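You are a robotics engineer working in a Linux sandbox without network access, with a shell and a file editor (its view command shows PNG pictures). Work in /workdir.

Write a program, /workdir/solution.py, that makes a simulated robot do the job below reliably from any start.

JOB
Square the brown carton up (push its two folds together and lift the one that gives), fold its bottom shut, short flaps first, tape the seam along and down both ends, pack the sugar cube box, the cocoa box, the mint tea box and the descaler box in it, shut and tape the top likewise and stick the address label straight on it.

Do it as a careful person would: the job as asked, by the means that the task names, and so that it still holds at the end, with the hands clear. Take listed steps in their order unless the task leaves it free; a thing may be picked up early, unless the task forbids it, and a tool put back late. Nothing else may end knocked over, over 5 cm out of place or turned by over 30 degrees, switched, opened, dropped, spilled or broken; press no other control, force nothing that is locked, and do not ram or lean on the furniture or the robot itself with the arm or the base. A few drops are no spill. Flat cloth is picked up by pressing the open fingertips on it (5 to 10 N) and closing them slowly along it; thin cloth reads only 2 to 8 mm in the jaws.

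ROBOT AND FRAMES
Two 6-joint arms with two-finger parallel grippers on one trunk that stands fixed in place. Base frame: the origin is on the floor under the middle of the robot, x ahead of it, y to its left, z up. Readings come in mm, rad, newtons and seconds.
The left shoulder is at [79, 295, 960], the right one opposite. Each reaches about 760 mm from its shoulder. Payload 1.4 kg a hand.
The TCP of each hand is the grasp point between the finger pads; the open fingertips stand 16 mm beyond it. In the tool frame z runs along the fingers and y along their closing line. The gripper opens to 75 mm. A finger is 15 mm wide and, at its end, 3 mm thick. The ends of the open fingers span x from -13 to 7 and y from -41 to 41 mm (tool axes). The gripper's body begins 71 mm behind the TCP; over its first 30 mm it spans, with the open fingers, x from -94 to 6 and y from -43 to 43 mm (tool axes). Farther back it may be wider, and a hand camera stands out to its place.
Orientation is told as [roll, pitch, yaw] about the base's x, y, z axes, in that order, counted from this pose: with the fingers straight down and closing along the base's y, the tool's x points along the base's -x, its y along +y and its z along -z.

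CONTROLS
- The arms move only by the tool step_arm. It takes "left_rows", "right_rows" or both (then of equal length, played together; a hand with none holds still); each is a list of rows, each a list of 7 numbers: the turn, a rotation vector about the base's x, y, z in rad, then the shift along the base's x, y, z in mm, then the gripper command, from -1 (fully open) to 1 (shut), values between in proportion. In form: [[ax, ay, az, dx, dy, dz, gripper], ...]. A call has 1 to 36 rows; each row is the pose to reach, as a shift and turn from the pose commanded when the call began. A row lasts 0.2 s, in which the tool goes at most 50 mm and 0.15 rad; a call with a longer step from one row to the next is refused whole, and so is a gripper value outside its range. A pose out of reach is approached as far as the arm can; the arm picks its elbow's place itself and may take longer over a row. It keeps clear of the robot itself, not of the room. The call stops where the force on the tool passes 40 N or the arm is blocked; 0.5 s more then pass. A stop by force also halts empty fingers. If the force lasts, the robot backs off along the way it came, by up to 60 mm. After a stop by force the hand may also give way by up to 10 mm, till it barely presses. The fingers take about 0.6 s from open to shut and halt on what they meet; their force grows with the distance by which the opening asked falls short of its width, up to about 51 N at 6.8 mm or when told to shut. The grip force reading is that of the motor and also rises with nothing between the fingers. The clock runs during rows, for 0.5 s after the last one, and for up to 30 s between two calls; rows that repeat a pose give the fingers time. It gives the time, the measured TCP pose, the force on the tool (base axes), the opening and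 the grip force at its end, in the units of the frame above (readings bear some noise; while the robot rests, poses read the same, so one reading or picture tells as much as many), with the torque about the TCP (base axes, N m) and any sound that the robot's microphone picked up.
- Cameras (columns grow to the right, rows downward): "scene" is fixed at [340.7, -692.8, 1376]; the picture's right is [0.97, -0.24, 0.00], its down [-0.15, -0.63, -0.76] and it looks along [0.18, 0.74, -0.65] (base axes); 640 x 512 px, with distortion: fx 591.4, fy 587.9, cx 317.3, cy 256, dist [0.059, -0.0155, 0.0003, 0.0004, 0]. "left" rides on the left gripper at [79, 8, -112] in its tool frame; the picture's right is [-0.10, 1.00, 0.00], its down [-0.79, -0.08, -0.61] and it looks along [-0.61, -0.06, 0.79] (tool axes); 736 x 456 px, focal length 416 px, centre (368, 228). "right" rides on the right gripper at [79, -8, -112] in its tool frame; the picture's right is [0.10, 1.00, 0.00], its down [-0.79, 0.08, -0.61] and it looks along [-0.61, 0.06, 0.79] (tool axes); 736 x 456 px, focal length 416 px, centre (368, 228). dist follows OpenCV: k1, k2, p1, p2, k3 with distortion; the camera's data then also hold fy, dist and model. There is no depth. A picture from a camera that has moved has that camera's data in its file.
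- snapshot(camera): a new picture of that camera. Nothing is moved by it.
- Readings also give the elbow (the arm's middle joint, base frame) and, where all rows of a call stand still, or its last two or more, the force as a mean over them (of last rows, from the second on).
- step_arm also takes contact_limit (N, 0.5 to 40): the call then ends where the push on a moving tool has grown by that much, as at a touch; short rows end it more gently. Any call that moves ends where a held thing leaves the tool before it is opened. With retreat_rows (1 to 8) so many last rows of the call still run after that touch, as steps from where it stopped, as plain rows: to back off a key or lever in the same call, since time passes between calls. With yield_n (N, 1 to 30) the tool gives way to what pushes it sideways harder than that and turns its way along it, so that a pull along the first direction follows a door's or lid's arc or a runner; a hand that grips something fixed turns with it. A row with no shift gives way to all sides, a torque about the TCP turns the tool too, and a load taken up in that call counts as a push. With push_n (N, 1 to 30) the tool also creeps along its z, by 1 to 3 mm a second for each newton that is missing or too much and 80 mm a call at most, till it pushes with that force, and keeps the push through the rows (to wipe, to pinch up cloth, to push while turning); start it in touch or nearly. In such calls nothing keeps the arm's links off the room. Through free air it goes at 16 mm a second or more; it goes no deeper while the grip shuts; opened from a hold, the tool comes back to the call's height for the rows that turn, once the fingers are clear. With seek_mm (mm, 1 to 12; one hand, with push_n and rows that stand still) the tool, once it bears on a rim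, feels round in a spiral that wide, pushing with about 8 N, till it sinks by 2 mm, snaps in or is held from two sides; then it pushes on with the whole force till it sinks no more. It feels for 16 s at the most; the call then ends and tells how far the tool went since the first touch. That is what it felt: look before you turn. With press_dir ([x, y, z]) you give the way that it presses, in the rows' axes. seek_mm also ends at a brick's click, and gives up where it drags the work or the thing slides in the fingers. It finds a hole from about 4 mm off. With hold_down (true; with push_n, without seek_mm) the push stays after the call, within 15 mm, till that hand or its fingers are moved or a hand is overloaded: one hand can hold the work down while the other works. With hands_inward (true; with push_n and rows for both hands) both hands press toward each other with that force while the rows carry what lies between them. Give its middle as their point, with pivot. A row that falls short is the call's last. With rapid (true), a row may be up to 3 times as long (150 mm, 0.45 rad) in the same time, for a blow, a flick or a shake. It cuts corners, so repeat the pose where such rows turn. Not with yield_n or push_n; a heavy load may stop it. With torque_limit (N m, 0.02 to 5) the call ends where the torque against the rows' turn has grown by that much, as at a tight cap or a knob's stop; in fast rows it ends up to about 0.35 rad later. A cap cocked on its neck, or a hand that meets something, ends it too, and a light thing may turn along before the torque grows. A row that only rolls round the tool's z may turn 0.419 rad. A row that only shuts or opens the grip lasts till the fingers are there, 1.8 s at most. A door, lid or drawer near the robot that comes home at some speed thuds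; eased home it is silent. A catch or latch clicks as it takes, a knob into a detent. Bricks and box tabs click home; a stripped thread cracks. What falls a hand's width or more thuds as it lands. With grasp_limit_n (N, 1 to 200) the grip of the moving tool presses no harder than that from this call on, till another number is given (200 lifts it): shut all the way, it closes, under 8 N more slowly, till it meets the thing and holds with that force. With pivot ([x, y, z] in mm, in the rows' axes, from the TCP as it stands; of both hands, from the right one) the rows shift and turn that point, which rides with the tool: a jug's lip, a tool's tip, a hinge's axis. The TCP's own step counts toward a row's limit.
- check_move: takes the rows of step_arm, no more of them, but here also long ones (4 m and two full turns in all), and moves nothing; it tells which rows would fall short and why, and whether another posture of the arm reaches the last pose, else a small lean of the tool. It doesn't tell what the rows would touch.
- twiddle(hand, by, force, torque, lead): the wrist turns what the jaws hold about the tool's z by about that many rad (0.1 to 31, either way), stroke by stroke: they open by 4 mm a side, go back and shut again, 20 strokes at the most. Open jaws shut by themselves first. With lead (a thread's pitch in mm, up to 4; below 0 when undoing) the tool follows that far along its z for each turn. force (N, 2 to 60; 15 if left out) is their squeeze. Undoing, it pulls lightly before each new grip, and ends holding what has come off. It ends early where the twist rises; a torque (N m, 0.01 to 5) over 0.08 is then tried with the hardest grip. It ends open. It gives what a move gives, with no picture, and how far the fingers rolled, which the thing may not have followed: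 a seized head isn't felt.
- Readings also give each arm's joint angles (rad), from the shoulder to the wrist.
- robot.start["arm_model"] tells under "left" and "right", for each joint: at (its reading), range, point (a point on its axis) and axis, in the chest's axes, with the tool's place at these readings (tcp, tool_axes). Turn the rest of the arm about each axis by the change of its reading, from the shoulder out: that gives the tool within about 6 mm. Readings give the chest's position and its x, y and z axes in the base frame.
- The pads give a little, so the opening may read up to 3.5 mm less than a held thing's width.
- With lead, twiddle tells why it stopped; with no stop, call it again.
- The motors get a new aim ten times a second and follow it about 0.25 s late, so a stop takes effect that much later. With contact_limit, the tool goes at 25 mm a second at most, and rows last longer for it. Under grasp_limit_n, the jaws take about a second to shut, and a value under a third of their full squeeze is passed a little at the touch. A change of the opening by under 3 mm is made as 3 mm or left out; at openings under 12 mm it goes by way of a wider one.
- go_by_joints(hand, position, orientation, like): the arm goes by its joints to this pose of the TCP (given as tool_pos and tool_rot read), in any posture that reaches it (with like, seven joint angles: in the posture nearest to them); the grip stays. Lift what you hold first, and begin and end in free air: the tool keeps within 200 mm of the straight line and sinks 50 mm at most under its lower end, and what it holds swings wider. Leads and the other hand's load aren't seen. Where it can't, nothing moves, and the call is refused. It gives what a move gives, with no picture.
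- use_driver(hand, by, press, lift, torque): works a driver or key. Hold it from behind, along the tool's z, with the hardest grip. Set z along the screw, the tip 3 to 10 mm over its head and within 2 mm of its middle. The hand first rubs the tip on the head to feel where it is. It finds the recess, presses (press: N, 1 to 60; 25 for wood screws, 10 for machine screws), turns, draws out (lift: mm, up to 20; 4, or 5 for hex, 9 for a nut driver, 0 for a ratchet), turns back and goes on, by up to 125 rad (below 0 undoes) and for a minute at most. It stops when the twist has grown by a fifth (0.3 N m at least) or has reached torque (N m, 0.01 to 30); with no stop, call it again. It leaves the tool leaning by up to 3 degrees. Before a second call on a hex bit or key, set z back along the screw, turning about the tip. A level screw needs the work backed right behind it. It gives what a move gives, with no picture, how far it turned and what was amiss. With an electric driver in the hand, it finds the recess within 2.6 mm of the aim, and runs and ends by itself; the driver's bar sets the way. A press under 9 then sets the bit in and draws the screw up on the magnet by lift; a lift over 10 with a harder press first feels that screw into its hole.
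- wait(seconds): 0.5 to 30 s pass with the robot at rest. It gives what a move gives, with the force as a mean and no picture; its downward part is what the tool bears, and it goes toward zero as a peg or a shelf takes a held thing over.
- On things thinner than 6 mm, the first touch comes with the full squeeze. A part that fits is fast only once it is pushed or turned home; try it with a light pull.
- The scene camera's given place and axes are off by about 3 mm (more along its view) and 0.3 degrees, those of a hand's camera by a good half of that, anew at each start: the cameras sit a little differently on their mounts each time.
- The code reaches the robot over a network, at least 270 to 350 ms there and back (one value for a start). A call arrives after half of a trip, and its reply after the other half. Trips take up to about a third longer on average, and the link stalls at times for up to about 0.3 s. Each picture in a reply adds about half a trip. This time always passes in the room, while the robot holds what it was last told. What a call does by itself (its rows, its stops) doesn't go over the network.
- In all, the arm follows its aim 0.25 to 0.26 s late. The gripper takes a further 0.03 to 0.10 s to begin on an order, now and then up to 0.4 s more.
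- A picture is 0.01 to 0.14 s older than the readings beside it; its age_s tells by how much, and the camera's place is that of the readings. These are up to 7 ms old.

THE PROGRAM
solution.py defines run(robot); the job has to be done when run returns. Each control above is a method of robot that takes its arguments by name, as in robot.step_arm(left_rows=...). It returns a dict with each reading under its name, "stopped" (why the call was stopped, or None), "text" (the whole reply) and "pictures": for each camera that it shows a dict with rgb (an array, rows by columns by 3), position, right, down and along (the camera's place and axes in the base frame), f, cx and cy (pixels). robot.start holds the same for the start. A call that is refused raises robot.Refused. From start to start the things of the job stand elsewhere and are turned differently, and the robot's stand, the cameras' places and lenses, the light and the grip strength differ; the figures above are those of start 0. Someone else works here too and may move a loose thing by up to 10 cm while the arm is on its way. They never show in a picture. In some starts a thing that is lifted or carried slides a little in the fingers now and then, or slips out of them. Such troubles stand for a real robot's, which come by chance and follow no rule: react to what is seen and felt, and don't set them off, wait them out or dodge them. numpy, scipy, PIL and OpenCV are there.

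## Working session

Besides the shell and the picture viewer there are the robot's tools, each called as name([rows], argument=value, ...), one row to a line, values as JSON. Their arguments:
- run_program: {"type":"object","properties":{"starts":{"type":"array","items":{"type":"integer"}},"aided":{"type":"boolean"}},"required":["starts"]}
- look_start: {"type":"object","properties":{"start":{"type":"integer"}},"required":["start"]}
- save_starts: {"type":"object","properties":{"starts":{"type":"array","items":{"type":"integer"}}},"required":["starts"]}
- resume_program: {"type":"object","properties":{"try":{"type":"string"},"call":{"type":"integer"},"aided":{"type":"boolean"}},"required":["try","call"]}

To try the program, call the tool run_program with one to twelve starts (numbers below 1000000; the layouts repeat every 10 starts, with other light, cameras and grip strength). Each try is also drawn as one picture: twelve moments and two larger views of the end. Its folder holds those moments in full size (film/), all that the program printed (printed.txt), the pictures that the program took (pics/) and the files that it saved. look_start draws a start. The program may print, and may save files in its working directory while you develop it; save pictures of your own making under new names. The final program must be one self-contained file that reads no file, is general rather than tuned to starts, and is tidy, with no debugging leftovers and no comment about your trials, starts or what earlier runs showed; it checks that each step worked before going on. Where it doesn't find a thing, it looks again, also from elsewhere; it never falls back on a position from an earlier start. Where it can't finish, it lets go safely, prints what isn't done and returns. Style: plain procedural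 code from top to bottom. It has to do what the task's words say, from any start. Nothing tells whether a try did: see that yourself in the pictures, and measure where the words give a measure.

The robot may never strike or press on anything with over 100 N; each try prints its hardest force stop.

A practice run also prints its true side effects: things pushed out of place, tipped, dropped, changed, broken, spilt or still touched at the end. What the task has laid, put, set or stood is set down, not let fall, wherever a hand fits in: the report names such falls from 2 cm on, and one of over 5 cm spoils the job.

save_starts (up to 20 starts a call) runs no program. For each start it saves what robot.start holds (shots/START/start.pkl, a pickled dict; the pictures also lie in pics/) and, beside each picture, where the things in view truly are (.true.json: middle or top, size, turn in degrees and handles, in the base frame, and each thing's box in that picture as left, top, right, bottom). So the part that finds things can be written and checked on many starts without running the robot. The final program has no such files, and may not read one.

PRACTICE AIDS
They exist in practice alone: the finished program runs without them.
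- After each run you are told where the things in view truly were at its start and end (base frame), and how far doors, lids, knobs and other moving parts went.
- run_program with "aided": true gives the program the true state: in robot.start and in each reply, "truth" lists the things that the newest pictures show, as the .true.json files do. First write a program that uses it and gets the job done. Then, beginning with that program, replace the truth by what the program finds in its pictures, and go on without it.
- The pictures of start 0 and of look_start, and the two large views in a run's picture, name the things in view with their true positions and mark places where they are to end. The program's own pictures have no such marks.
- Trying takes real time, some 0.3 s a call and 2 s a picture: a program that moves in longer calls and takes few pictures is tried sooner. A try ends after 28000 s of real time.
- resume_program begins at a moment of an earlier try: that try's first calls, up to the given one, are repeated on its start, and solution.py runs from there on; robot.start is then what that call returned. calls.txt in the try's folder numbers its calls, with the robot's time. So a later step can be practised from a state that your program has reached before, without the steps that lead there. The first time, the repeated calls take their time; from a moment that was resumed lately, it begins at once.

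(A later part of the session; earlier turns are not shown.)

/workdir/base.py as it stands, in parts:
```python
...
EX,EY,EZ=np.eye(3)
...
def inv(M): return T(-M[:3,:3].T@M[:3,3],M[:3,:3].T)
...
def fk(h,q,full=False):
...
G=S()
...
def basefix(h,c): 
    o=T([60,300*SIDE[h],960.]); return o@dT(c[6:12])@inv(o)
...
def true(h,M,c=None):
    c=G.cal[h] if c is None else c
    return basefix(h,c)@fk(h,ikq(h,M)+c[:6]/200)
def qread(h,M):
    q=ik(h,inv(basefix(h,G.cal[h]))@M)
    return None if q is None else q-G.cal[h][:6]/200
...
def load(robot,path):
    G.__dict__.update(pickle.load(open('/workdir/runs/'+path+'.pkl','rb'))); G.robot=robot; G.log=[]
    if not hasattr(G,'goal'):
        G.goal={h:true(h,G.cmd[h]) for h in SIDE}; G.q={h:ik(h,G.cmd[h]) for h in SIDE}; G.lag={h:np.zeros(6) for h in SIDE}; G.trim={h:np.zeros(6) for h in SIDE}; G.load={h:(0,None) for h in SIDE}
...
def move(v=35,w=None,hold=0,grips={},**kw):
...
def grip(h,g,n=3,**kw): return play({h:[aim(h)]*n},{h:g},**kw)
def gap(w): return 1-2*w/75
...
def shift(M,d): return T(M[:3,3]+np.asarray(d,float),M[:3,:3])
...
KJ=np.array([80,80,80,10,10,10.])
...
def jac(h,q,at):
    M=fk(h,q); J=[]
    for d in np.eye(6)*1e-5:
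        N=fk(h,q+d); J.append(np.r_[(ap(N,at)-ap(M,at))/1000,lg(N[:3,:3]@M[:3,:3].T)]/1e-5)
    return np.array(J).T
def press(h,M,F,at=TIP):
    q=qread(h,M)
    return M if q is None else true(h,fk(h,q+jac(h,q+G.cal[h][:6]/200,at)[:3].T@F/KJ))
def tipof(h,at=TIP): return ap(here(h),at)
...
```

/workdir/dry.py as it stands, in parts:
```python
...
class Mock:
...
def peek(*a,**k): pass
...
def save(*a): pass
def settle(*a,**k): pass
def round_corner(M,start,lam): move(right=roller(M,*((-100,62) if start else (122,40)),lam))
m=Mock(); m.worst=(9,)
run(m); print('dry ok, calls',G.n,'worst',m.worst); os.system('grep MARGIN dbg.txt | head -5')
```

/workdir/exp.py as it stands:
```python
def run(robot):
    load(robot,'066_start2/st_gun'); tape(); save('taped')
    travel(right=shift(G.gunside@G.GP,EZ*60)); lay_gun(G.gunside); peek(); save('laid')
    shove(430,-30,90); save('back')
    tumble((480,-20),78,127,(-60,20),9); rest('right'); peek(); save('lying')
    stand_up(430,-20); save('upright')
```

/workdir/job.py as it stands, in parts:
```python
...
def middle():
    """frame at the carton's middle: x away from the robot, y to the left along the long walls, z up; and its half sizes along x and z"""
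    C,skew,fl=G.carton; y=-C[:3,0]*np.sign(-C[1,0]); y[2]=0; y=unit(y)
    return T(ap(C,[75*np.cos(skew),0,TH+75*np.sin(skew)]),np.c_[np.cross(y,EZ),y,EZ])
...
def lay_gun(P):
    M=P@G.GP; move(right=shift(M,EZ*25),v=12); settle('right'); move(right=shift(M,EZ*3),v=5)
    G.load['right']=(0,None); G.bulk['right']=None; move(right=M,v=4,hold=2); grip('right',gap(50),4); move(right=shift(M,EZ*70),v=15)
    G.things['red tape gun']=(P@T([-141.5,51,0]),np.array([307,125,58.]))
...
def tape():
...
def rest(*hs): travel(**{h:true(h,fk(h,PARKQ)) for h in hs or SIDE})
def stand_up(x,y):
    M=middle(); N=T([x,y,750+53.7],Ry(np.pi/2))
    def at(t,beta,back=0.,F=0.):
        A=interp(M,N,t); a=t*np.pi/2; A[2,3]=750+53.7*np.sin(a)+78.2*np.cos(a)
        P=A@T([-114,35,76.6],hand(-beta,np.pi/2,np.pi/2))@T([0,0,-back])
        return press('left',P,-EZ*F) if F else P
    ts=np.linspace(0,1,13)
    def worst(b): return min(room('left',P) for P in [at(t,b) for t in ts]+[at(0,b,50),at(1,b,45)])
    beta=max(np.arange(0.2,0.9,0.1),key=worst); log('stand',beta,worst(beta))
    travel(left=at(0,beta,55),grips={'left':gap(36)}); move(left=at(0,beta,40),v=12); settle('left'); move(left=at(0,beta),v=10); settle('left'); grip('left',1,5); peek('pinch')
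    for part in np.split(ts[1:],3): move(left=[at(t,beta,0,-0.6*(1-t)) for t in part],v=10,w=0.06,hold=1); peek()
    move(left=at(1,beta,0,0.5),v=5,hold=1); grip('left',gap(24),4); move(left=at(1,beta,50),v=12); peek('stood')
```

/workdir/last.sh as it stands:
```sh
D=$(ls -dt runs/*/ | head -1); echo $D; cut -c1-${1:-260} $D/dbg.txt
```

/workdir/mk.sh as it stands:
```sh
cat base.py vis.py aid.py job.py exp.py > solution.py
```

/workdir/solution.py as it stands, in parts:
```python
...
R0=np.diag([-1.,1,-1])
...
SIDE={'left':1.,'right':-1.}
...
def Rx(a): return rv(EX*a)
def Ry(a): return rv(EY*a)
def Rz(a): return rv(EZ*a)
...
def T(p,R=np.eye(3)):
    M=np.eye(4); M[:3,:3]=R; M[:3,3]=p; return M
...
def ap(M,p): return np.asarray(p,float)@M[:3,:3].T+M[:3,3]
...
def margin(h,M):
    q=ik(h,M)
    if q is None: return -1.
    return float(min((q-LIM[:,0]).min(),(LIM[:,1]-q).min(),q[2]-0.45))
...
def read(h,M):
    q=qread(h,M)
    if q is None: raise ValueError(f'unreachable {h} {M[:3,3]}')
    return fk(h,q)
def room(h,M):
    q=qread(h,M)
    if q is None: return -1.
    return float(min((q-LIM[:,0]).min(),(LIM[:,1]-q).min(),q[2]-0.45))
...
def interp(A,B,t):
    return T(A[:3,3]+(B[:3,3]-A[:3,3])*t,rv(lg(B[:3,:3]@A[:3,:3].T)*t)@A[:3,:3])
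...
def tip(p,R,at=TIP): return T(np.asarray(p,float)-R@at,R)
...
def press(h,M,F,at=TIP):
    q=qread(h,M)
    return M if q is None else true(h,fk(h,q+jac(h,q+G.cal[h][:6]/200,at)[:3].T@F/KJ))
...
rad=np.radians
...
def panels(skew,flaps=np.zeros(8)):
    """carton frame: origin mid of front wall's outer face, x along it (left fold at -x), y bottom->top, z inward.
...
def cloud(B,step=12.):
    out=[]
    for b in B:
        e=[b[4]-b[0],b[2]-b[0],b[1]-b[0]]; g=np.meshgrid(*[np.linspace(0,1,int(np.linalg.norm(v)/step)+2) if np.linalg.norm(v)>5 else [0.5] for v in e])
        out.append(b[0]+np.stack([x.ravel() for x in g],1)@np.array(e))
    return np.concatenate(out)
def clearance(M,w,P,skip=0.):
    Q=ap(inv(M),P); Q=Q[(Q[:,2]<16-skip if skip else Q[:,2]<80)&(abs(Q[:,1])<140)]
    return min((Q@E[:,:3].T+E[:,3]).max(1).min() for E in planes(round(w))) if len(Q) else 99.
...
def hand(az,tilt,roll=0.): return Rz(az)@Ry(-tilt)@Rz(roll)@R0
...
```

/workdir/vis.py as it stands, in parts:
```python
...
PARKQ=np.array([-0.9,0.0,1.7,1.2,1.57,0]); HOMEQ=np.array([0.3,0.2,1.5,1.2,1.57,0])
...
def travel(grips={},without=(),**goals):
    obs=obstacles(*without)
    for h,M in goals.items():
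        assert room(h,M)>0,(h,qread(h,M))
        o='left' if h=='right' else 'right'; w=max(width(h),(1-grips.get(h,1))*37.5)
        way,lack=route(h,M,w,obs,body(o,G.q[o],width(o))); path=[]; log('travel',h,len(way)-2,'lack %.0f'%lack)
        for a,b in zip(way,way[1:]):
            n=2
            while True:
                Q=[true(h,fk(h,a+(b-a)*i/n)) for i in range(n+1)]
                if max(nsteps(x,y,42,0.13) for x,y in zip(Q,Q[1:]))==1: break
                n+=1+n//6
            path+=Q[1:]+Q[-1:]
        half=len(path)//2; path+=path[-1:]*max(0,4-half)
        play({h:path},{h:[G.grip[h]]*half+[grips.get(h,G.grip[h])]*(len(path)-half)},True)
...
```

```bash
cd /workdir; cat > t.py <<'E'
exec(open('solution.py').read())
C0=T([0,0,-78.2],np.c_[[0,-1,0],[-1,0,0],[0,0,1]]*[1,1,1]); C0[:3,0]=np.cross(C0[:3,1],C0[:3,2])
fl=rad([90,97,90,97,0,0,0,0]); B=ap(C0,panels(np.pi/2,fl)); keep=[i for i in range(12) if i!=10]; print(B[10].mean(0))
P=cloud(B[keep],6)
ok=[]
for beta in np.arange(-1.2,1.21,0.2):
  for roll in (np.pi/2,-np.pi/2):
    for gy in (-70,-35,0,35,70):
        H=T([-116,gy,76.6],hand(-beta,np.pi/2,roll)); c=min(clearance(H@T([0,0,-b]),w,P) for b,w in((0,3),(0,30),(20,30),(45,30)))
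        if c>6: ok.append((beta,roll,gy,H))
print(len(ok))
for h in SIDE:
 for yaw in (0,-25,25,180,205,230,155,130):
  res=[]
  for xl in (420,470,520,560):
   for yl in (-20,-90):
    for xf in (400,460):
      M=T([xl,yl,828],Rz(rad(yaw))); N=T([xf,yl,803.7],Rz(rad(yaw))@Ry(np.pi/2)); As=[]
      for t in (0,1,0.33,0.66):
        A=interp(M,N,t); a=t*np.pi/2; A[2,3]=750+53.7*np.sin(a)+78.2*np.cos(a); As.append(A)
      for beta,roll,gy,H in ok:
        m=9
        for X in [A@H for A in As]+[As[0]@H@T([0,0,-45]),As[1]@H@T([0,0,-40])]:
            m=min(m,margin(h,X))
            if m<0: break
        res.append((round(m,2),xl,yl,xf,round(beta,1),round(roll,1),gy))
  print(h,yaw,sorted(res)[::-1][:3])
E
python3 t.py | sed 's/np.float64//g'
```

```text
[-88.6   0.   76.6]
72
left 0 [(-0.0, 560, -20, 460, (-0.2), 1.6, 35), (-0.0, 560, -20, 460, (-0.4), 1.6, 70), (-0.0, 560, -20, 400, (-0.2), 1.6, 35)]
left -25 [(-0.0, 560, -20, 460, (-0.4), 1.6, -70), (-0.0, 560, -20, 400, (-0.4), 1.6, -70), (-0.0, 520, -90, 460, (0.8), -1.6, -70)]
left 25 [(0.49, 560, -90, 400, (0.8), -1.6, -70), (0.48, 520, -90, 400, (0.8), -1.6, -70), (0.44, 560, -20, 400, (0.6), -1.6, -70)]
left 180 [(-1.0, 560, -20, 460, (1.2), -1.6, 35), (-1.0, 560, -20, 460, (1.0), -1.6, 70), (-1.0, 560, -20, 460, (1.0), -1.6, 35)]
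left 205 [(0.23, 420, -90, 460, (-1.2), 1.6, -35), (0.23, 420, -90, 400, (-1.2), 1.6, -35), (0.21, 470, -90, 460, (-1.2), 1.6, -35)]
left 230 [(0.45, 560, -90, 460, (-1.2), 1.6, -35), (0.45, 560, -90, 400, (-1.2), 1.6, -35), (0.44, 560, -20, 460, (-1.2), 1.6, -35)]
left 155 [(-1.0, 560, -20, 460, (1.2), -1.6, 35), (-1.0, 560, -20, 460, (1.0), -1.6, 70), (-1.0, 560, -20, 460, (1.0), -1.6, 35)]
left 130 [(-1.0, 560, -20, 460, (1.2), -1.6, 35), (-1.0, 560, -20, 460, (1.0), -1.6, 70), (-1.0, 560, -20, 460, (1.0), -1.6, 35)]
right 0 [(-0.0, 560, -20, 460, (0.6), -1.6, -35), (-0.0, 560, -20, 460, (0.6), -1.6, -70), (-0.0, 560, -20, 460, (-0.0), -1.6, 35)]
right -25 [(0.35, 560, -20, 400, (-0.4), 1.6, 35), (0.33, 560, -20, 400, (-0.6), 1.6, 70), (0.3, 520, -20, 400, (-0.4), 1.6, 35)]
right 25 [(-0.0, 560, -20, 460, (-0.6), -1.6, 35), (-0.0, 560, -20, 400, (-0.6), -1.6, 35), (-0.0, 560, -20, 400, (-0.8), -1.6, 70)]
right 180 [(-1.0, 560, -20, 460, (1.2), -1.6, 35), (-1.0, 560, -20, 460, (1.0), -1.6, 70), (-1.0, 560, -20, 460, (1.0), -1.6, 35)]
right 205 [(-1.0, 560, -20, 460, (1.2), -1.6, 35), (-1.0, 560, -20, 460, (1.0), -1.6, 70), (-1.0, 560, -20, 460, (1.0), -1.6, 35)]
right 230 [(-1.0, 560, -20, 460, (1.2), -1.6, 35), (-1.0, 560, -20, 460, (1.0), -1.6, 70), (-1.0, 560, -20, 460, (1.0), -1.6, 35)]
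right 155 [(0.01, 520, -20, 460, (1.2), -1.6, 35), (0.01, 520, -20, 400, (1.2), -1.6, 35), (0.0, 470, -20, 460, (1.2), -1.6, 35)]
right 130 [(0.39, 560, -20, 460, (1.2), -1.6, 35), (0.39, 560, -20, 400, (1.2), -1.6, 35), (0.31, 520, -20, 460, (1.2), -1.6, 35)]
```

```bash
cd /workdir; cat > t.py <<'E'
exec(open('solution.py').read())
C0=T([0,0,-78.2],np.c_[[0,-1,0],[-1,0,0],[0,0,1]]*[1,1,1]); C0[:3,0]=np.cross(C0[:3,1],C0[:3,2])
fl=rad([90,97,90,97,0,0,0,0]); B=ap(C0,panels(np.pi/2,fl)); keep=[i for i in range(12) if i!=10]
P=cloud(B[keep],6); Q=cloud(B[10:11],6)
ok=[]
for beta in np.arange(-0.8,0.81,0.2):
  for roll in (np.pi/2,-np.pi/2):
    for gy in (-70,-35,0,35,70):
        H=T([-116,gy,76.6],hand(-beta,np.pi/2,roll)); c=min(clearance(H@T([0,0,-b]),w,P) for b,w in((0,3),(0,30),(20,30),(45,30)))
        if c>6 and clearance(H,0,Q,56)>5: ok.append((beta,roll,gy,H))
print([(round(b,1),round(r,1),g) for b,r,g,H in ok if b>0.3])
for h,yaws in (('left',(0,10,20,30,45)),('right',(0,-15,-30))):
 for yaw in yaws:
  for xl in (460,500,540):
   res=[]
   for yl in (-50,):
    for xf in (420,):
      M=T([xl,yl,828],Rz(rad(yaw))); N=T([xf,yl,803.7],Rz(rad(yaw))@Ry(np.pi/2)); As=[]
      for t in (0,1,0.33,0.66):
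        A=interp(M,N,t); a=t*np.pi/2; A[2,3]=750+53.7*np.sin(a)+78.2*np.cos(a); As.append(A)
      for beta,roll,gy,H in ok:
        m=min(margin(h,X) for X in [A@H for A in As]+[As[0]@H@T([0,0,-45]),As[1]@H@T([0,0,-40])])
        res.append((round(m,2),round(beta,1),round(roll,1),gy))
   print(h,yaw,xl,sorted(res)[::-1][:3])
E
python3 t.py | sed 's/np.float64//g'
```

```text
[((0.4), 1.6, 35), ((0.4), -1.6, -70), ((0.4), -1.6, -35), ((0.4), -1.6, 0), ((0.4), -1.6, 35), ((0.4), -1.6, 70), ((0.6), -1.6, -70), ((0.6), -1.6, -35), ((0.6), -1.6, 0), ((0.6), -1.6, 35), ((0.6), -1.6, 70), ((0.8), -1.6, 0), ((0.8), -1.6, 35), ((0.8), -1.6, 70)]
left 0 460 [(-0.35, (0.8), -1.6, 0), (-0.37, (0.6), -1.6, 35), (-0.5, (0.8), -1.6, 35)]
left 0 500 [(-0.27, (0.8), -1.6, 0), (-0.3, (0.6), -1.6, 35), (-0.39, (0.8), -1.6, 35)]
left 0 540 [(-0.18, (0.8), -1.6, 0), (-0.22, (0.6), -1.6, 35), (-0.28, (0.8), -1.6, 35)]
left 10 460 [(-0.05, (0.6), -1.6, 0), (-0.12, (0.4), -1.6, 35), (-0.15, (0.4), -1.6, 70)]
left 10 500 [(-0.02, (0.6), -1.6, 0), (-0.12, (0.4), -1.6, 70), (-0.12, (0.4), -1.6, 35)]
left 10 540 [(0.03, (0.6), -1.6, 0), (-0.06, (0.8), -1.6, 0), (-0.07, (0.4), -1.6, 70)]
left 20 460 [(0.23, (0.6), -1.6, -35), (0.15, (0.4), -1.6, 35), (0.12, (0.6), -1.6, 0)]
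left 20 500 [(0.26, (0.6), -1.6, -35), (0.18, (0.4), -1.6, 35), (0.15, (0.6), -1.6, 0)]
left 20 540 [(0.28, (0.6), -1.6, -35), (0.21, (0.4), -1.6, 35), (0.19, (0.6), -1.6, 0)]
left 30 460 [(0.26, (0.6), -1.6, -35), (0.24, (0.6), -1.6, 0), (0.2, (0.6), -1.6, 35)]
left 30 500 [(0.34, (0.6), -1.6, -35), (0.32, (0.6), -1.6, 0), (0.22, (0.6), -1.6, 35)]
left 30 540 [(0.42, (0.6), -1.6, -35), (0.37, (0.6), -1.6, 0), (0.26, (0.6), -1.6, 35)]
left 45 460 [(0.2, (0.8), -1.6, 0), (0.16, (0.8), -1.6, 35), (0.11, (0.8), -1.6, 70)]
left 45 500 [(0.28, (0.8), -1.6, 0), (0.24, (0.8), -1.6, 35), (0.2, (0.8), -1.6, 70)]
left 45 540 [(0.35, (0.8), -1.6, 0), (0.33, (0.8), -1.6, 35), (0.29, (0.8), -1.6, 70)]
right 0 460 [(-0.35, (-0.6), 1.6, 70), (-0.5, (-0.4), 1.6, 0), (-0.51, (-0.6), 1.6, 35)]
right 0 500 [(-0.28, (-0.6), 1.6, 70), (-0.41, (-0.6), 1.6, 35), (-0.42, (-0.2), -1.6, 35)]
right 0 540 [(-0.2, (-0.6), 1.6, 70), (-0.31, (-0.6), 1.6, 35), (-0.32, (-0.2), -1.6, 35)]
right -15 460 [(-0.03, (-0.4), 1.6, 35), (-0.05, (-0.6), 1.6, 70), (-0.12, (-0.2), 1.6, -35)]
right -15 500 [(0.01, (-0.4), 1.6, 35), (-0.01, (-0.6), 1.6, 70), (-0.08, (-0.2), 1.6, -35)]
right -15 540 [(0.06, (-0.4), 1.6, 35), (0.05, (-0.6), 1.6, 70), (-0.03, (-0.2), 1.6, -35)]
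right -30 460 [(0.21, (-0.6), 1.6, 70), (0.11, (-0.4), 1.6, 35), (0.1, (-0.6), 1.6, 35)]
right -30 500 [(0.25, (-0.6), 1.6, 70), (0.2, (-0.4), 1.6, 35), (0.17, (-0.4), 1.6, 0)]
right -30 540 [(0.3, (-0.6), 1.6, 70), (0.28, (-0.4), 1.6, 35), (0.21, (-0.4), 1.6, 0)]
```

```bash
cd /workdir; cat > t.py <<'E'
exec(open('solution.py').read())
def held(h,M,t,psi,grab,out=0.,F=0.):
    s=SIDE[h]; a=psi+t*np.pi/2; beta=np.arcsin(min(np.sin(rad(24)),0.215/max(-np.cos(a),0.01)))
    R=M[:3,:3]@Ry(psi-np.pi)@Rx(-s*(np.pi/2-beta))@Rz(s*np.pi/2)@R0
    P=tip(ap(M,[grab[0],s*(108+out),grab[1]]),R,np.array([7,0,16.]))
    return press(h,P,-M[:3,1]*s*F) if F else P
z0,high,low=877,78,127
for grab in ((-60,20),(-50,0)):
 for y0,y1 in ((0,0),(0,15),(0,28),(15,28),(28,28)):
  res=[]
  for x0 in (420,460,500,540):
   for x1 in (400,440,480):
    for y in (-20,-70):
      M=T([x0,y,z0],Rz(rad(y0))); N=T([x1,y,750+high],Rz(rad(y1))@Ry(np.pi/2))
      def carried(t):
        A=T(M[:3,3]+(N-M)[:3,3]*t,Rz(rad(y0+(y1-y0)*t))@Ry(t*np.pi/2)); a=t*np.pi/2; A[2,3]=750+low*np.cos(a)+high*np.sin(a)+24; return A,t
      way=[(M,0)]+[carried(t) for t in np.linspace(0,1,5)]+[(N,1)]
      m=sum([[min(max(min(room(h,held(h,*A,rad(psi),grab,0,F)) for A in way for F in (0,9)) for psi in (60,75,90,105,120,135)) for h in SIDE)]],[])
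      res.append((round(m[0],2),x0,x1,y))
  print(grab,y0,y1,sorted(res)[::-1][:4])
E
time python3 t.py | sed 's/np.float64//g'
```

```text
(-60, 20) 0 0 [(0.18, 540, 480, -20), (0.18, 540, 440, -20), (0.18, 540, 400, -20), (0.18, 500, 480, -20)]
(-60, 20) 0 15 [(-0.36, 540, 400, -20), (-0.36, 540, 400, -70), (-0.36, 500, 400, -20), (-0.38, 540, 440, -20)]
(-60, 20) 0 28 [(-1.0, 540, 480, -20), (-1.0, 540, 480, -70), (-1.0, 540, 440, -20), (-1.0, 540, 440, -70)]
(-60, 20) 15 28 [(-1.0, 540, 480, -20), (-1.0, 540, 480, -70), (-1.0, 540, 440, -20), (-1.0, 540, 440, -70)]
(-60, 20) 28 28 [(-1.0, 540, 480, -20), (-1.0, 540, 480, -70), (-1.0, 540, 440, -20), (-1.0, 540, 440, -70)]
(-50, 0) 0 0 [(0.18, 540, 480, -20), (0.18, 540, 440, -20), (0.18, 540, 400, -20), (0.18, 500, 480, -20)]
(-50, 0) 0 15 [(-0.34, 540, 400, -70), (-0.37, 540, 440, -20), (-0.37, 500, 440, -20), (-0.39, 540, 400, -20)]
(-50, 0) 0 28 [(-1.0, 540, 480, -20), (-1.0, 540, 480, -70), (-1.0, 540, 440, -20), (-1.0, 540, 440, -70)]Traceback (most recent call last):
  File "/workdir/t.py", line 18, in <module>
    m=sum([[min(max(min(room(h,held(h,*A,rad(psi),grab,0,F)) for A in way for F in (0,9)) for psi in (60,75,90,105,120,135)) for h in SIDE)]],[])
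            ~~~^^^^^^^^^^^^^^^^^^^^^^^^^^^^^^^^^^^^^^^^^^^^^^^^^^^^^^^^^^^^^^^^^^^^^^^^^^^^^^^^^^^^^^^^^^^^^^^^^^^^^^^^^^^^^^^^^^^^^^^^^^^^
  File "/workdir/t.py", line 18, in <genexpr>
    m=sum([[min(max(min(room(h,held(h,*A,rad(psi),grab,0,F)) for A in way for F in (0,9)) for psi in (60,75,90,105,120,135)) for h in SIDE)]],[])
                ~~~^^^^^^^^^^^^^^^^^^^^^^^^^^^^^^^^^^^^^^^^^^^^^^^^^^^^^^^^^^^^^^^^^^^^^^^^^^^^^^^^^^^^^^^^^^^^^^^^^^^^^^^^^
  File "/workdir/t.py", line 18, in <genexpr>
    m=sum([[min(max(min(room(h,held(h,*A,rad(psi),grab,0,F)) for A in way for F in (0,9)) for psi in (60,75,90,105,120,135)) for h in SIDE)]],[])
                    ~~~^^^^^^^^^^^^^^^^^^^^^^^^^^^^^^^^^^^^^^^^^^^^^^^^^^^^^^^^^^^^^^^^^^
  File "/workdir/t.py", line 18, in <genexpr>
    m=sum([[min(max(min(room(h,held(h,*A,rad(psi),grab,0,F)) for A in way for F in (0,9)) for psi in (60,75,90,105,120,135)) for h in SIDE)]],[])
                               ~~~~^^^^^^^^^^^^^^^^^^^^^^^^
  File "/workdir/t.py", line 6, in held
    return press(h,P,-M[:3,1]*s*F) if F else P
           ~~~~~^^^^^^^^^^^^^^^^^^
  File "<string>", line 207, in press
  File "<string>", line 62, in true
  File "<string>", line 58, in ikq
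ValueError: unreachable right [ 510.5 -179.9  873.8]

real	0m21.572s
user	0m21.429s
sys	0m0.073s
```

```bash
cd /workdir; python3 - <<'E'
import re
s=open('base.py').read()
s=s.replace("def qread(h,M):","def posed(h,q): return basefix(h,G.cal[h])@fk(h,q+G.cal[h][:6]/200)\ndef qread(h,M):")
for f in ('base.py','vis.py','job.py'):
    t=s if f=='base.py' else open(f).read()
    t=t.replace("true(h,fk(h,q+jac(h,q+G.cal[h][:6]/200,at)[:3].T@F/KJ))","posed(h,q+jac(h,q+G.cal[h][:6]/200,at)[:3].T@F/KJ)")
    t=t.replace("true(h,fk(h,a+(b-a)*i/n))","posed(h,a+(b-a)*i/n)")
    t=re.sub(r"true\(h,fk\(h,(q|PARKQ|HOMEQ|G\.q\[h\])\)\)",r"posed(h,\1)",t)
    open(f,'w').write(t)
s=open('job.py').read()
s=s[:s.index('def stand_up')]+'''def stand_up(x,y):
    M=middle(); N=T([x,y,750+53.7],M[:3,:3]@Ry(np.pi/2))
    def at(t,back=0.,F=0.):
        A=interp(M,N,t); a=t*np.pi/2; A[2,3]=750+53.7*np.sin(a)+78.2*np.cos(a)
        P=A@T([-114,-20,76.6],hand(-0.58,np.pi/2,-np.pi/2))@T([0,0,-back])
        return press('left',P,-EZ*F) if F else P
    ts=np.linspace(0,1,13)
    travel(left=at(0,60),grips={'left':gap(36)}); move(left=at(0,45),v=12); settle('left'); move(left=at(0),v=10); settle('left'); grip('left',1,5); peek('pinch')
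    for part in np.split(ts[1:],3): move(left=[at(t,0,-0.6*(1-t)) for t in part],v=10,w=0.06,hold=1); peek()
    move(left=at(1,0,0.5),v=5,hold=1); grip('left',gap(24),4); move(left=at(1,55),v=12); peek('stood')
'''
open('job.py','w').write(s)
open('exp.py','w').write('''def run(robot):
    load(robot,'066_start2/st_gun'); tape(); save('taped')
    travel(right=shift(G.gunside@G.GP,EZ*60)); lay_gun(G.gunside); peek(); save('laid')
    shove(500,-30,90); save('back')
    tumble((480,-20),78,127,(-55,15),9); peek(); save('lying')
    shove(500,-50,118); rest('right'); peek(); save('askew')
    stand_up(430,-50); save('upright')
''')
s=open('dry.py').read()
s=s.replace("m=Mock()","""def moved(N): G.carton=(N@inv(middle())@G.carton[0],)+G.carton[1:]
_shove,_tumble,_stand=shove,tumble,stand_up
def shove(x,y,phi,**k): _shove(x,y,phi,**k); moved(T([x,y,middle()[2,3]],Rz(rad(phi-90))))
def tumble(p,high,*a): _tumble(p,high,*a); moved(T([*p,750+high],Ry(np.pi/2)))
def stand_up(x,y): _stand(x,y); moved(T([x,y,803.7],middle()[:3,:3]@Ry(np.pi/2)))
m=Mock()""")
open('dry.py','w').write(s)
E
grep -c "true(h,fk" base.py vis.py job.py; sh mk.sh; python3 dry.py;  grep -E "travel.*lack [1-9]|shove|MARGIN|tumble" tmp/dry/dbg.txt
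```

```text
base.py:0
vis.py:0
job.py:0
dry ok, calls 283 worst (0.048249439690823515, 'right', 264, array([-0.1,  1.1,  1.1,  1.5,  0.3,  1.2]))
shove {'left': (array([-0. ,  1.1]), array([-0. ,  1.1])), 'right': (array([-1.2,  1.2]), array([-0. ,  1.1]))}
tumble 105.00000000000001 0.1332347606555646
shove {'left': (array([-0. ,  0.9]), array([-0. ,  0.9])), 'right': (array([-0. ,  0.9]), array([-0.6,  0.9]))}
```

resume_program(try="066_start2", call=210, aided=true)

```text
start 2: the program ran to its end; ended at 782 s after 107 calls; force stops 0; side effects: none; picture: runs/067_start2/film.png
truly, at the start (base frame, mm): brown carton middle [455.0, 44.0, 752.0], turned -90.0 degrees; sugar cube box middle [360.0, 244.0, 768.0], turned 0.0 degrees; brown carton inside top [410.0, 44.0, 828.0], turned -90.0 degrees; cocoa box middle [360.0, 344.0, 770.0], turned 0.0 degrees; mint tea box middle [485.0, 244.0, 770.0], turned 0.0 degrees; descaler box middle [485.0, 344.0, 765.0], turned 0.0 degrees; address label middle [614.0, 269.0, 825.0], turned -90.0 degrees; brown carton front bottom flap middle [366.0, 44.0, 752.0], turned to 0.0 degrees (shut 90.0, open 0.0); brown carton left bottom flap middle [370.0, 74.0, 758.0], turned to 0.0 degrees (shut 90.0, open 0.0); brown carton back bottom flap middle [366.0, -106.0, 761.0], turned to 0.0 degrees (shut 90.0, open 0.0); brown carton right bottom flap middle [370.0, -136.0, 754.0], turned to -0.0 degrees (shut 90.0, open 0.0); brown carton left wall middle [455.0, 74.0, 758.0], turned to 2.0 degrees (shut 90.0, open 0.0); brown carton back wall middle [455.0, -106.0, 761.0], turned to 178.0 degrees (shut 90.0, open 0.0); brown carton right wall middle [455.0, -136.0, 754.0], turned to 2.0 degrees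 (shut 90.0, open 0.0); brown carton left top flap middle [540.0, 74.0, 758.0], turned to 0.0 degrees (shut 90.0, open 0.0); brown carton front top flap middle [544.0, 44.0, 752.0], turned to 0.0 degrees (shut 90.0, open 0.0)
truly, at the end (base frame, mm): brown carton middle [494.0, -13.0, 802.0], turned -64.0 degrees; sugar cube box middle [360.0, 244.0, 768.0], turned 0.0 degrees; cocoa box middle [360.0, 344.0, 770.0], turned 0.0 degrees; mint tea box middle [485.0, 244.0, 770.0], turned 0.0 degrees; descaler box middle [485.0, 344.0, 765.0], turned 0.0 degrees; address label middle [614.0, 269.0, 825.0], turned -90.0 degrees; brown carton front top flap middle [494.0, -13.0, 891.0], turned to 0.1 degrees (shut 90.0, open 0.0); brown carton left top flap middle [380.0, 47.0, 887.0], turned to -0.0 degrees (shut 90.0, open 0.0); brown carton right top flap middle [473.0, -145.0, 887.0], turned to -0.0 degrees (shut 90.0, open 0.0); brown carton back top flap middle [359.0, -85.0, 891.0], turned to 0.6 degrees (shut 90.0, open 0.0); brown carton left wall middle [380.0, 47.0, 802.0], turned to 87.4 degrees (shut 90.0, open 0.0); brown carton right wall middle [473.0, -145.0, 802.0], turned to 87.4 degrees (shut 90.0, open 0.0); brown carton front bottom flap middle [460.0, -30.0, 752.0], turned to 90.2 degrees (shut 90.0, open 0.0); brown carton back wall middle [359.0, -86.0, 802.0], turned to 92.6 degrees (shut 90.0, open 0.0); brown carton left bottom flap middle [398.0, 13.0, 759.0], turned to 95.4 degrees (shut 90.0, open 0.0); brown carton right bottom flap middle [455.0, -112.0, 759.0], turned to 95.6 degrees (shut 90.0, open 0.0)
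truly, parts that move: brown carton front bottom flap turns from 90 (shut) to 0 (open) degrees: 0 at the start, 0 to 90.4 on the way, 90.2 at the end; brown carton left bottom flap turns from 90 (shut) to 0 (open) degrees: 0 at the start, 0 to 96.7 on the way, 95.4 at the end; brown carton back bottom flap turns from 90 (shut) to 0 (open) degrees: 0 at the start, 0 to 90.5 on the way, 90.2 at the end; brown carton right bottom flap turns from 90 (shut) to 0 (open) degrees: -0 at the start, -0 to 97 on the way, 95.6 at the end; brown carton left wall turns from 90 (shut) to 0 (open) degrees: 2 at the start, 2 to 87.4 on the way, 87.4 at the end; brown carton back wall turns from 90 (shut) to 0 (open) degrees: 178 at the start, 92.6 to 178 on the way, 92.6 at the end; brown carton right wall turns from 90 (shut) to 0 (open) degrees: 2 at the start, 2 to 87.4 on the way, 87.4 at the end; brown carton left top flap turns from 90 (shut) to 0 (open) degrees: 0 at the start, 0 to 0 on the way, -0 at the end
SAVED taped call 251
SAVED laid call 260
SAVED back call 270
SAVED lying call 289
SAVED askew call 301
SAVED upright call 317
```

```bash
cd /workdir; sh last.sh 200 | grep -E "TRUE|corner|stop|lack [1-9]|MARGIN|leant|   at|snap|short"
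```

```text
   TRUE held mid [497.9 -82.7 876.3] u [ 82.4 -56.6  -0.1] w [  -0.     0.1 -100. ] skew 87 flaps [90. 97. 90. 97.  1. -0.  1. -0.] 10 0.7
corner -90 6 roller [  -0.5 -118.4   48.4] None
corner -90 6 roller [  -2.  -108.7   61.6] None
corner -32 6 roller [ -3.3 -80.4  62.4] None
corner 0 6 roller [-1.4 96.8 62.4] None
corner 0 6 roller [ -1.3 104.   62. ] None
corner 0 6 roller [ -0.6 112.5  61.3] None
corner 0 6 roller [ -7.2 126.   39.6] None
#247 t=576.6 R [ 316.8   50.7 1040.8] e=[-12.8  12.1   2.9] r=[2.1 2.  3.8] F=[-2.3  3.4 -5.8] w=21.9/53.8; ['heard: snap']
   TRUE taped mid [498.  -83.7 876.4] u [ 82.8 -56.1  -0. ] w [   0.    0. -100.] skew 87 flaps [90. 97. 90. 97.  1. -0.  1. -0.] 7 0.7
travel right 3 lack 9
   TRUE  mid [498.2 -84.  876.5] u [ 82.8 -56.1   0.2] w [   0.2   -0.  -100. ] skew 87 flaps [90. 97. 90. 97.  1. -0.  1. -0.] 7 0.7
   TRUE shoved mid [468.5 -36.3 876.4] u [ 11.7 -99.3   0.2] w [   0.    -0.2 -100. ] skew 87 flaps [90. 97. 90. 97.  1. -0.  1. -0.] 10 0.7
   at [468.5 -36.3 876.4] 96.70107025960145
   TRUE clamped mid [468.9 -41.6 876.7] u [ 11.9 -99.3   0.4] w [  -0.2   -0.4 -100. ] skew 87 flaps [90. 97. 90. 97.  1. -0.  1. -0.] 9 0.8
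   TRUE  mid [470.1 -35.2 919. ] u [  9.7 -99.5  -2.6] w [-54.4  -3.1 -83.8] skew 87 flaps [90. 97. 90. 97.  1. -0.  1. -0.] 10 0.8
   TRUE  mid [473.8 -31.5 900. ] u [  4.5 -99.9  -1.9] w [-89.7  -3.2 -44.1] skew 87 flaps [90. 97. 90. 97.  1. -0.  1. -0.] 11 0.9
   TRUE  mid [476.8 -28.5 855.1] u [   1.  -100.     1.2] w [-100.    -1.     1.4] skew 87 flaps [90. 97. 90. 96.  1. -0.  1. -0.] 11 0.9
   TRUE down mid [479.7 -27.6 828.6] u [   0.5 -100.     0.3] w [-100.    -0.5    0.1] skew 87 flaps [90. 97. 90. 96.  1. -0.  1. -0.] 11 0.6
MARGIN right -0.019970516325274357 [-0.1  1.2  1.1  1.6  0.3  1.2]
   TRUE  mid [479.3 -27.1 828.4] u [   0.4 -100.     0. ] w [-100.    -0.4   -0.1] skew 87 flaps [90. 96. 90. 96.  1. -0.  1. -0.] 11 0.6
   TRUE shoved mid [470.7 -65.4 828.4] u [ 42.8 -90.4   0. ] w [-90.4 -42.8  -0.1] skew 87 flaps [90. 96. 90. 96.  1. -0.  1. -0.] 10 0.7
   at [470.7 -65.4 828.4] 115.33985522254632
   TRUE  mid [470.6 -65.5 828.3] u [ 42.7 -90.4  -0.2] w [-90.4 -42.7  -0.3] skew 87 flaps [90. 96. 90. 96.  1. -0.  1. -0.] 11 0.5
   TRUE pinch mid [470.5 -65.8 828.9] u [ 42.6 -90.5   0. ] w [-90.5 -42.6   0.6] skew 87 flaps [90. 96. 90. 96.  0. -0.  1. -0.] 11 0.7
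   TRUE  mid [461.3 -56.  842.9] u [ 43.3 -90.1  -0. ] w [-80.6 -38.8  44.6] skew 87 flaps [90. 96. 90. 96. -3. -0.  1. -0.] 12 0.6
   TRUE  mid [443.6 -51.7 834.4] u [ 43.5 -90.    0.4] w [-47.9 -22.8  84.8] skew 87 flaps [90. 96. 90. 96. -2. -0.  1. -0.] 10 0.7
   TRUE  mid [427.5 -49.8 803.5] u [ 43.6 -90.   -0.4] w [ -0.3  -0.6 100. ] skew 87 flaps [90. 96. 90. 95. -0. -0.  1. -0.] 11 0.5
   TRUE stood mid [426.5 -49.3 802.1] u [ 43.5 -90.1   0.1] w [ -0.1   0.1 100. ] skew 87 flaps [90. 96. 90. 95.  0. -0.  1. -0.] 11 0.4
```

```bash
cd /workdir; sh last.sh 230 | grep -A9 -E "^shove" | cut -c1-230; sh last.sh | grep -B3 -A3 "lack 9" | cut -c1-200
```

```text
shove {'left': (array([-0. ,  0.9]), array([-0. ,  0.9])), 'right': (array([-1.2,  1.2]), array([-0. ,  0.9]))}
travel left 1 lack 0
travel right 1 lack 0
#263 t=650.4 L [385.9 -10.3 883.7] e=[ 0.8 -2.9 -0.4] r=[-0.3  0.1 -0.1] F=[-2.5  2.9  1. ] w=0.0/42.0; R [ 593.8 -166.6  870.2] e=[-0.6  0.5 -9.4] r=[0.  0.3 0.1] F=[ 7.8 -2.7 -1. ] w=0.0/36.6; 
   settled 2 ('left', array([-1.3,  1.2, -2.6])) ('right', array([-1. ,  0.5,  2.3]))
#267 t=656.9 L [394.7 -12.5 892.5] e=[-12.   10.9 -12.3] r=[ 3.1  2.8 -0.2] F=[-4.   3.1 -0.9] w=0.0/41.5; R [ 581.9 -160.4  877.8] e=[ 12.9 -14.    0.7] r=[-2.2 -3.4 -2. ] F=[10.9 -4.7 -0.4] w=0.0/37.2; 
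#268 t=663.9 L [496.5  92.7 891. ] e=[-0.3 11.5 -0.5] r=[1.9 0.6 1.6] F=[-5.   1.5  0.7] w=0.0/41.8; R [ 503.  -155.   887.8] e=[  6.  -14.4  -2.8] r=[-2.2 -1.1 -1. ] F=[ 5.9 -3.7  0.3] w=0.0/36.5; 
#269 t=666.1 L [498.7 122.9 888. ] e=[-1.3 -0.7  3.9] r=[-0.1  0.1 -0. ] F=[-5.9 -1.  -0.4] w=0.0/41.9; R [ 499.9 -184.   889.8] e=[-0.1 -0.3  5.7] r=[-0.1 -0.8  0.1] F=[-4.5  1.7 -0.1] w=0.0/36.5; 
   TRUE shoved mid [468.5 -36.3 876.4] u [ 11.7 -99.3   0.2] w [   0.    -0.2 -100. ] skew 87 flaps [90. 97. 90. 97.  1. -0.  1. -0.] 10 0.7
   at [468.5 -36.3 876.4] 96.70107025960145
--
shove {'left': (array([-0. ,  0.9]), array([-0. ,  0.9])), 'right': (array([-0. ,  0.9]), array([-0.6,  0.9]))}
travel left 1 lack 0
travel right 1 lack 0
#292 t=727.6 L [476.  109.4 835.5] e=[-2.7 -0.1 -0.5] r=[ 0.4  0.3 -0.1] F=[-1.8  0.5  1.8] w=0.0/41.8; R [ 477.6 -162.5  832.3] e=[-2.2  1.3 -3.7] r=[0.4 0.7 0.2] F=[ 4.9 -0.8 -0.4] w=0.0/41.3; 
   settled 2 ('left', array([ 0.4,  0.6, -0.3])) ('right', array([-0.1,  0.7, -0.1]))
#296 t=733.4 L [478.9  96.1 838.6] e=[ 2.4 11.2 -5.2] r=[2.  0.9 1.5] F=[-1.   3.9  0.1] w=0.0/41.8; R [ 481.2 -151.7  840.4] e=[  4.1 -13.   -2.2] r=[-2.1 -0.2 -1.6] F=[ 1.7 -2.9 -0.7] w=0.0/41.6; 
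#297 t=738.5 L [441.3  61.2 835.7] e=[ -8.6  12.  -17. ] r=[2.7 3.6 1.3] F=[ 3.3  0.9 -1.3] w=0.0/41.4; R [ 549.3 -160.7  843.6] e=[ 12.1 -14.5   5.8] r=[-2.1 -2.7 -1.3] F=[-4.7 -2.4  0.5] w=0.0/41.7; 
#298 t=740.9 L [427.3  84.1 833.9] e=[-0.6 -1.5 -2.1] r=[-0.   0.3 -0.3] F=[ 2.  -1.5 -0.2] w=0.0/41.5; R [ 566.4 -188.5  843.3] e=[ 2.3 -0.6  7.3] r=[ 0.  -0.8 -0.3] F=[-7.9  1.7 -0.3] w=0.0/41.3; 
   TRUE shoved mid [470.7 -65.4 828.4] u [ 42.8 -90.4   0. ] w [-90.4 -42.8  -0.1] skew 87 flaps [90. 96. 90. 96.  1. -0.  1. -0.] 10 0.7
   at [470.7 -65.4 828.4] 115.33985522254632
#249 t=583.5 L [517.4 -82.  962. ] e=[-1.1 -0.7 -3.9] r=[-0.1  0.7 -0.3] F=[-0.4  0.8 -2.5] w=0.0/41.9; 
travel left 0 lack 0
   TRUE taped mid [498.  -83.7 876.4] u [ 82.8 -56.1  -0. ] w [   0.    0. -100.] skew 87 flaps [90. 97. 90. 97.  1. -0.  1. -0.] 7 0.7
travel right 3 lack 9
#254 t=626.2 R [ 492.  -407.6  804.4] e=[-0.7  1.1  7.4] r=[0.2 0.1 0.1] F=[-0.2 -0.3 -3. ] w=21.9/54.4; 
   settled 1 ('right', array([-0.4,  0.6, -0.8]))
#256 t=629.3 R [ 493.3 -408.3  774.8] e=[ 0.6  0.4 -0.2] r=[-0.1 -0.2 -0.2] F=[-0.5  0.4 -2.5] w=21.9/53.6; 
```

View /workdir/runs/067_start2/film.png

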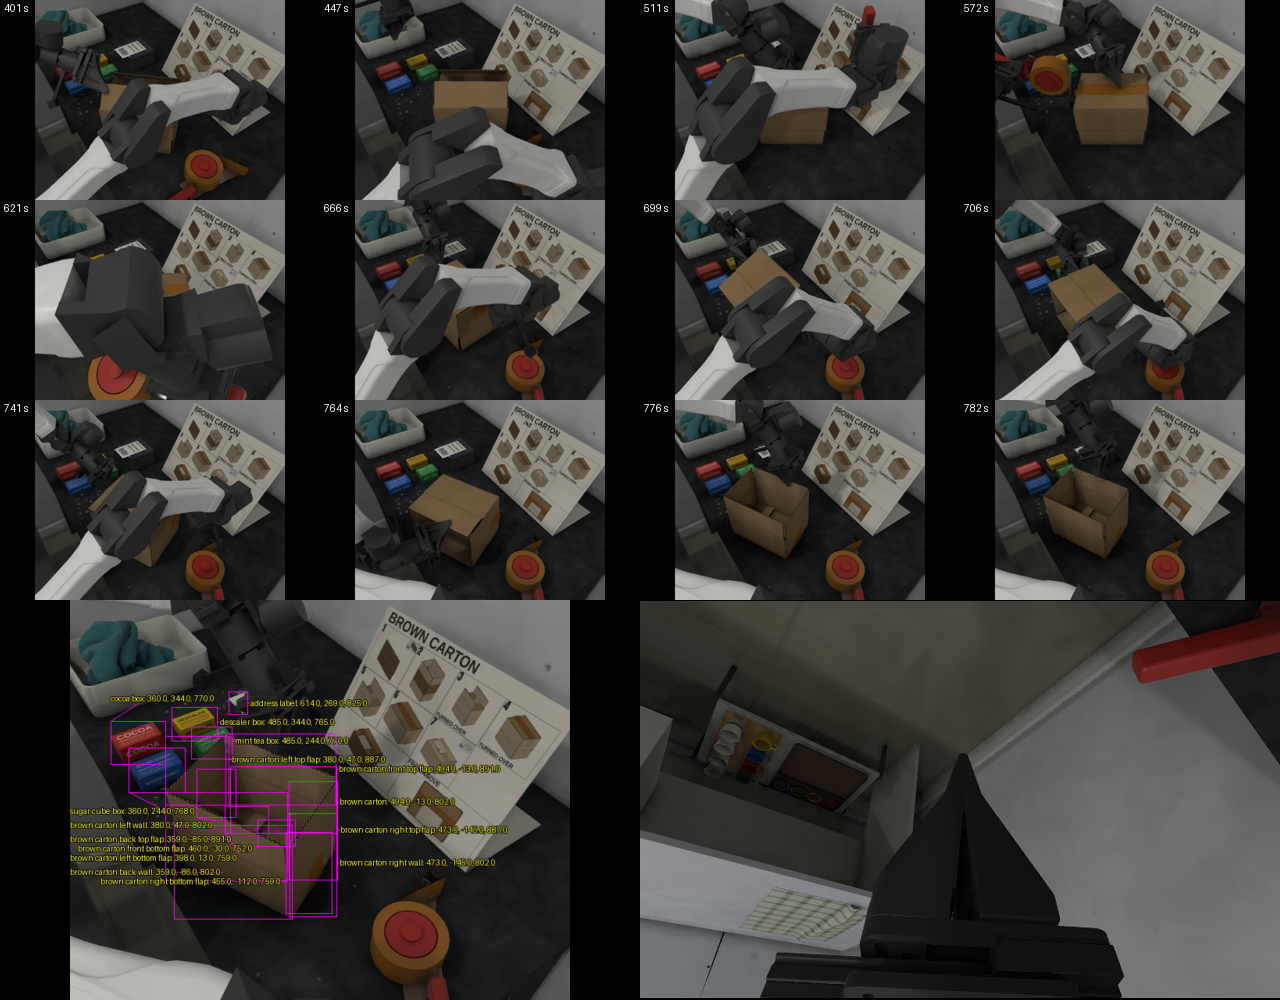

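```bash
cd /workdir; cat > t.py <<'E'
exec(open('solution.py').read())
C0=T([78.2,0,0],np.c_[[0,-1,0],[0,0,1],[-1,0,0]])
for spl in (-15,-35,-55):
  B=ap(C0,panels(np.pi/2,rad([90,90,90,90,0,spl,0,spl]))); P=cloud(B[[0,1,2,3,8,9,10,11]],6)
  for size in ((88,52,36),(80,46,30)):
    for y in (-47,47):
      res=[]
      for off in (-14,0,14):
        for tilt in (-0.1,0,0.1,0.2,0.3,0.4):
          for lean in (0.15,0.26):
           for x in (30,34):
            Gb=T([off,0,size[2]/2-3],hand(0,tilt))
            c=min(clearance(T([x,y,-43+size[2]/2+size[1]/2*np.sin(lean)+dz],Rz(-np.pi/2)@Rx(lean))@Gb,w,P) for dz in(0,25,50) for w in(size[1]+8,))
            res.append((round(c,1),off,tilt,lean,x))
      print(spl,size,y,sorted(res)[::-1][:4])
E
python3 t.py | sed 's/np.float64//g'
```

```text
-15 (88, 52, 36) -47 [((4.1), -14, 0.4, 0.26, 34), ((4.1), -14, 0.4, 0.15, 30), ((3.9), -14, 0.4, 0.26, 30), ((1.1), -14, 0.3, 0.15, 30)]
-15 (88, 52, 36) 47 [((6.8), -14, 0.3, 0.26, 34), ((6.7), -14, 0.3, 0.26, 30), ((6.6), -14, 0.4, 0.26, 30), ((6.4), -14, 0.4, 0.26, 34)]
-15 (80, 46, 30) -47 [((3.1), -14, 0.4, 0.15, 30), ((2.8), -14, 0.4, 0.15, 34), ((2.3), -14, 0.4, 0.26, 30), ((2.2), -14, 0.4, 0.26, 34)]
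-15 (80, 46, 30) 47 [((6.1), -14, 0.4, 0.15, 30), ((5.5), -14, 0.4, 0.26, 30), ((5.3), -14, 0.4, 0.26, 34), ((4.6), -14, 0.3, 0.15, 30)]
-35 (88, 52, 36) -47 [((7.1), -14, 0.4, 0.26, 30), ((7.0), -14, 0.4, 0.26, 34), ((4.1), -14, 0.4, 0.15, 30), ((4.0), -14, 0.3, 0.15, 30)]
-35 (88, 52, 36) 47 [((7.2), 14, -0.1, 0.26, 30), ((4.1), 14, -0.1, 0.26, 34), ((2.5), 14, 0, 0.26, 34), ((2.5), 14, 0, 0.26, 30)]
-35 (80, 46, 30) -47 [((5.4), -14, 0.4, 0.15, 30), ((4.7), -14, 0.4, 0.26, 34), ((4.5), -14, 0.4, 0.26, 30), ((2.9), -14, 0.3, 0.15, 30)]
-35 (80, 46, 30) 47 [((8.5), 14, -0.1, 0.26, 30), ((5.8), 14, -0.1, 0.26, 34), ((3.6), 14, -0.1, 0.15, 30), ((1.8), 0, -0.1, 0.15, 30)]
-55 (88, 52, 36) -47 [((7.1), -14, 0.4, 0.26, 30), ((7.0), -14, 0.4, 0.26, 34), ((6.8), 0, 0.4, 0.26, 34), ((6.8), 0, 0.4, 0.26, 30)]
-55 (88, 52, 36) 47 [((9.5), 14, 0, 0.26, 30), ((7.2), 14, -0.1, 0.26, 30), ((7.2), 0, -0.1, 0.26, 30), ((7.2), -14, -0.1, 0.26, 30)]
-55 (80, 46, 30) -47 [((6.1), 0, 0.4, 0.15, 30), ((5.4), -14, 0.4, 0.15, 30), ((4.7), -14, 0.4, 0.26, 34), ((4.5), -14, 0.4, 0.26, 30)]
-55 (80, 46, 30) 47 [((8.9), 14, -0.1, 0.26, 30), ((8.9), 0, -0.1, 0.26, 30), ((7.8), 14, 0, 0.26, 34), ((7.3), 14, 0, 0.26, 30)]
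```

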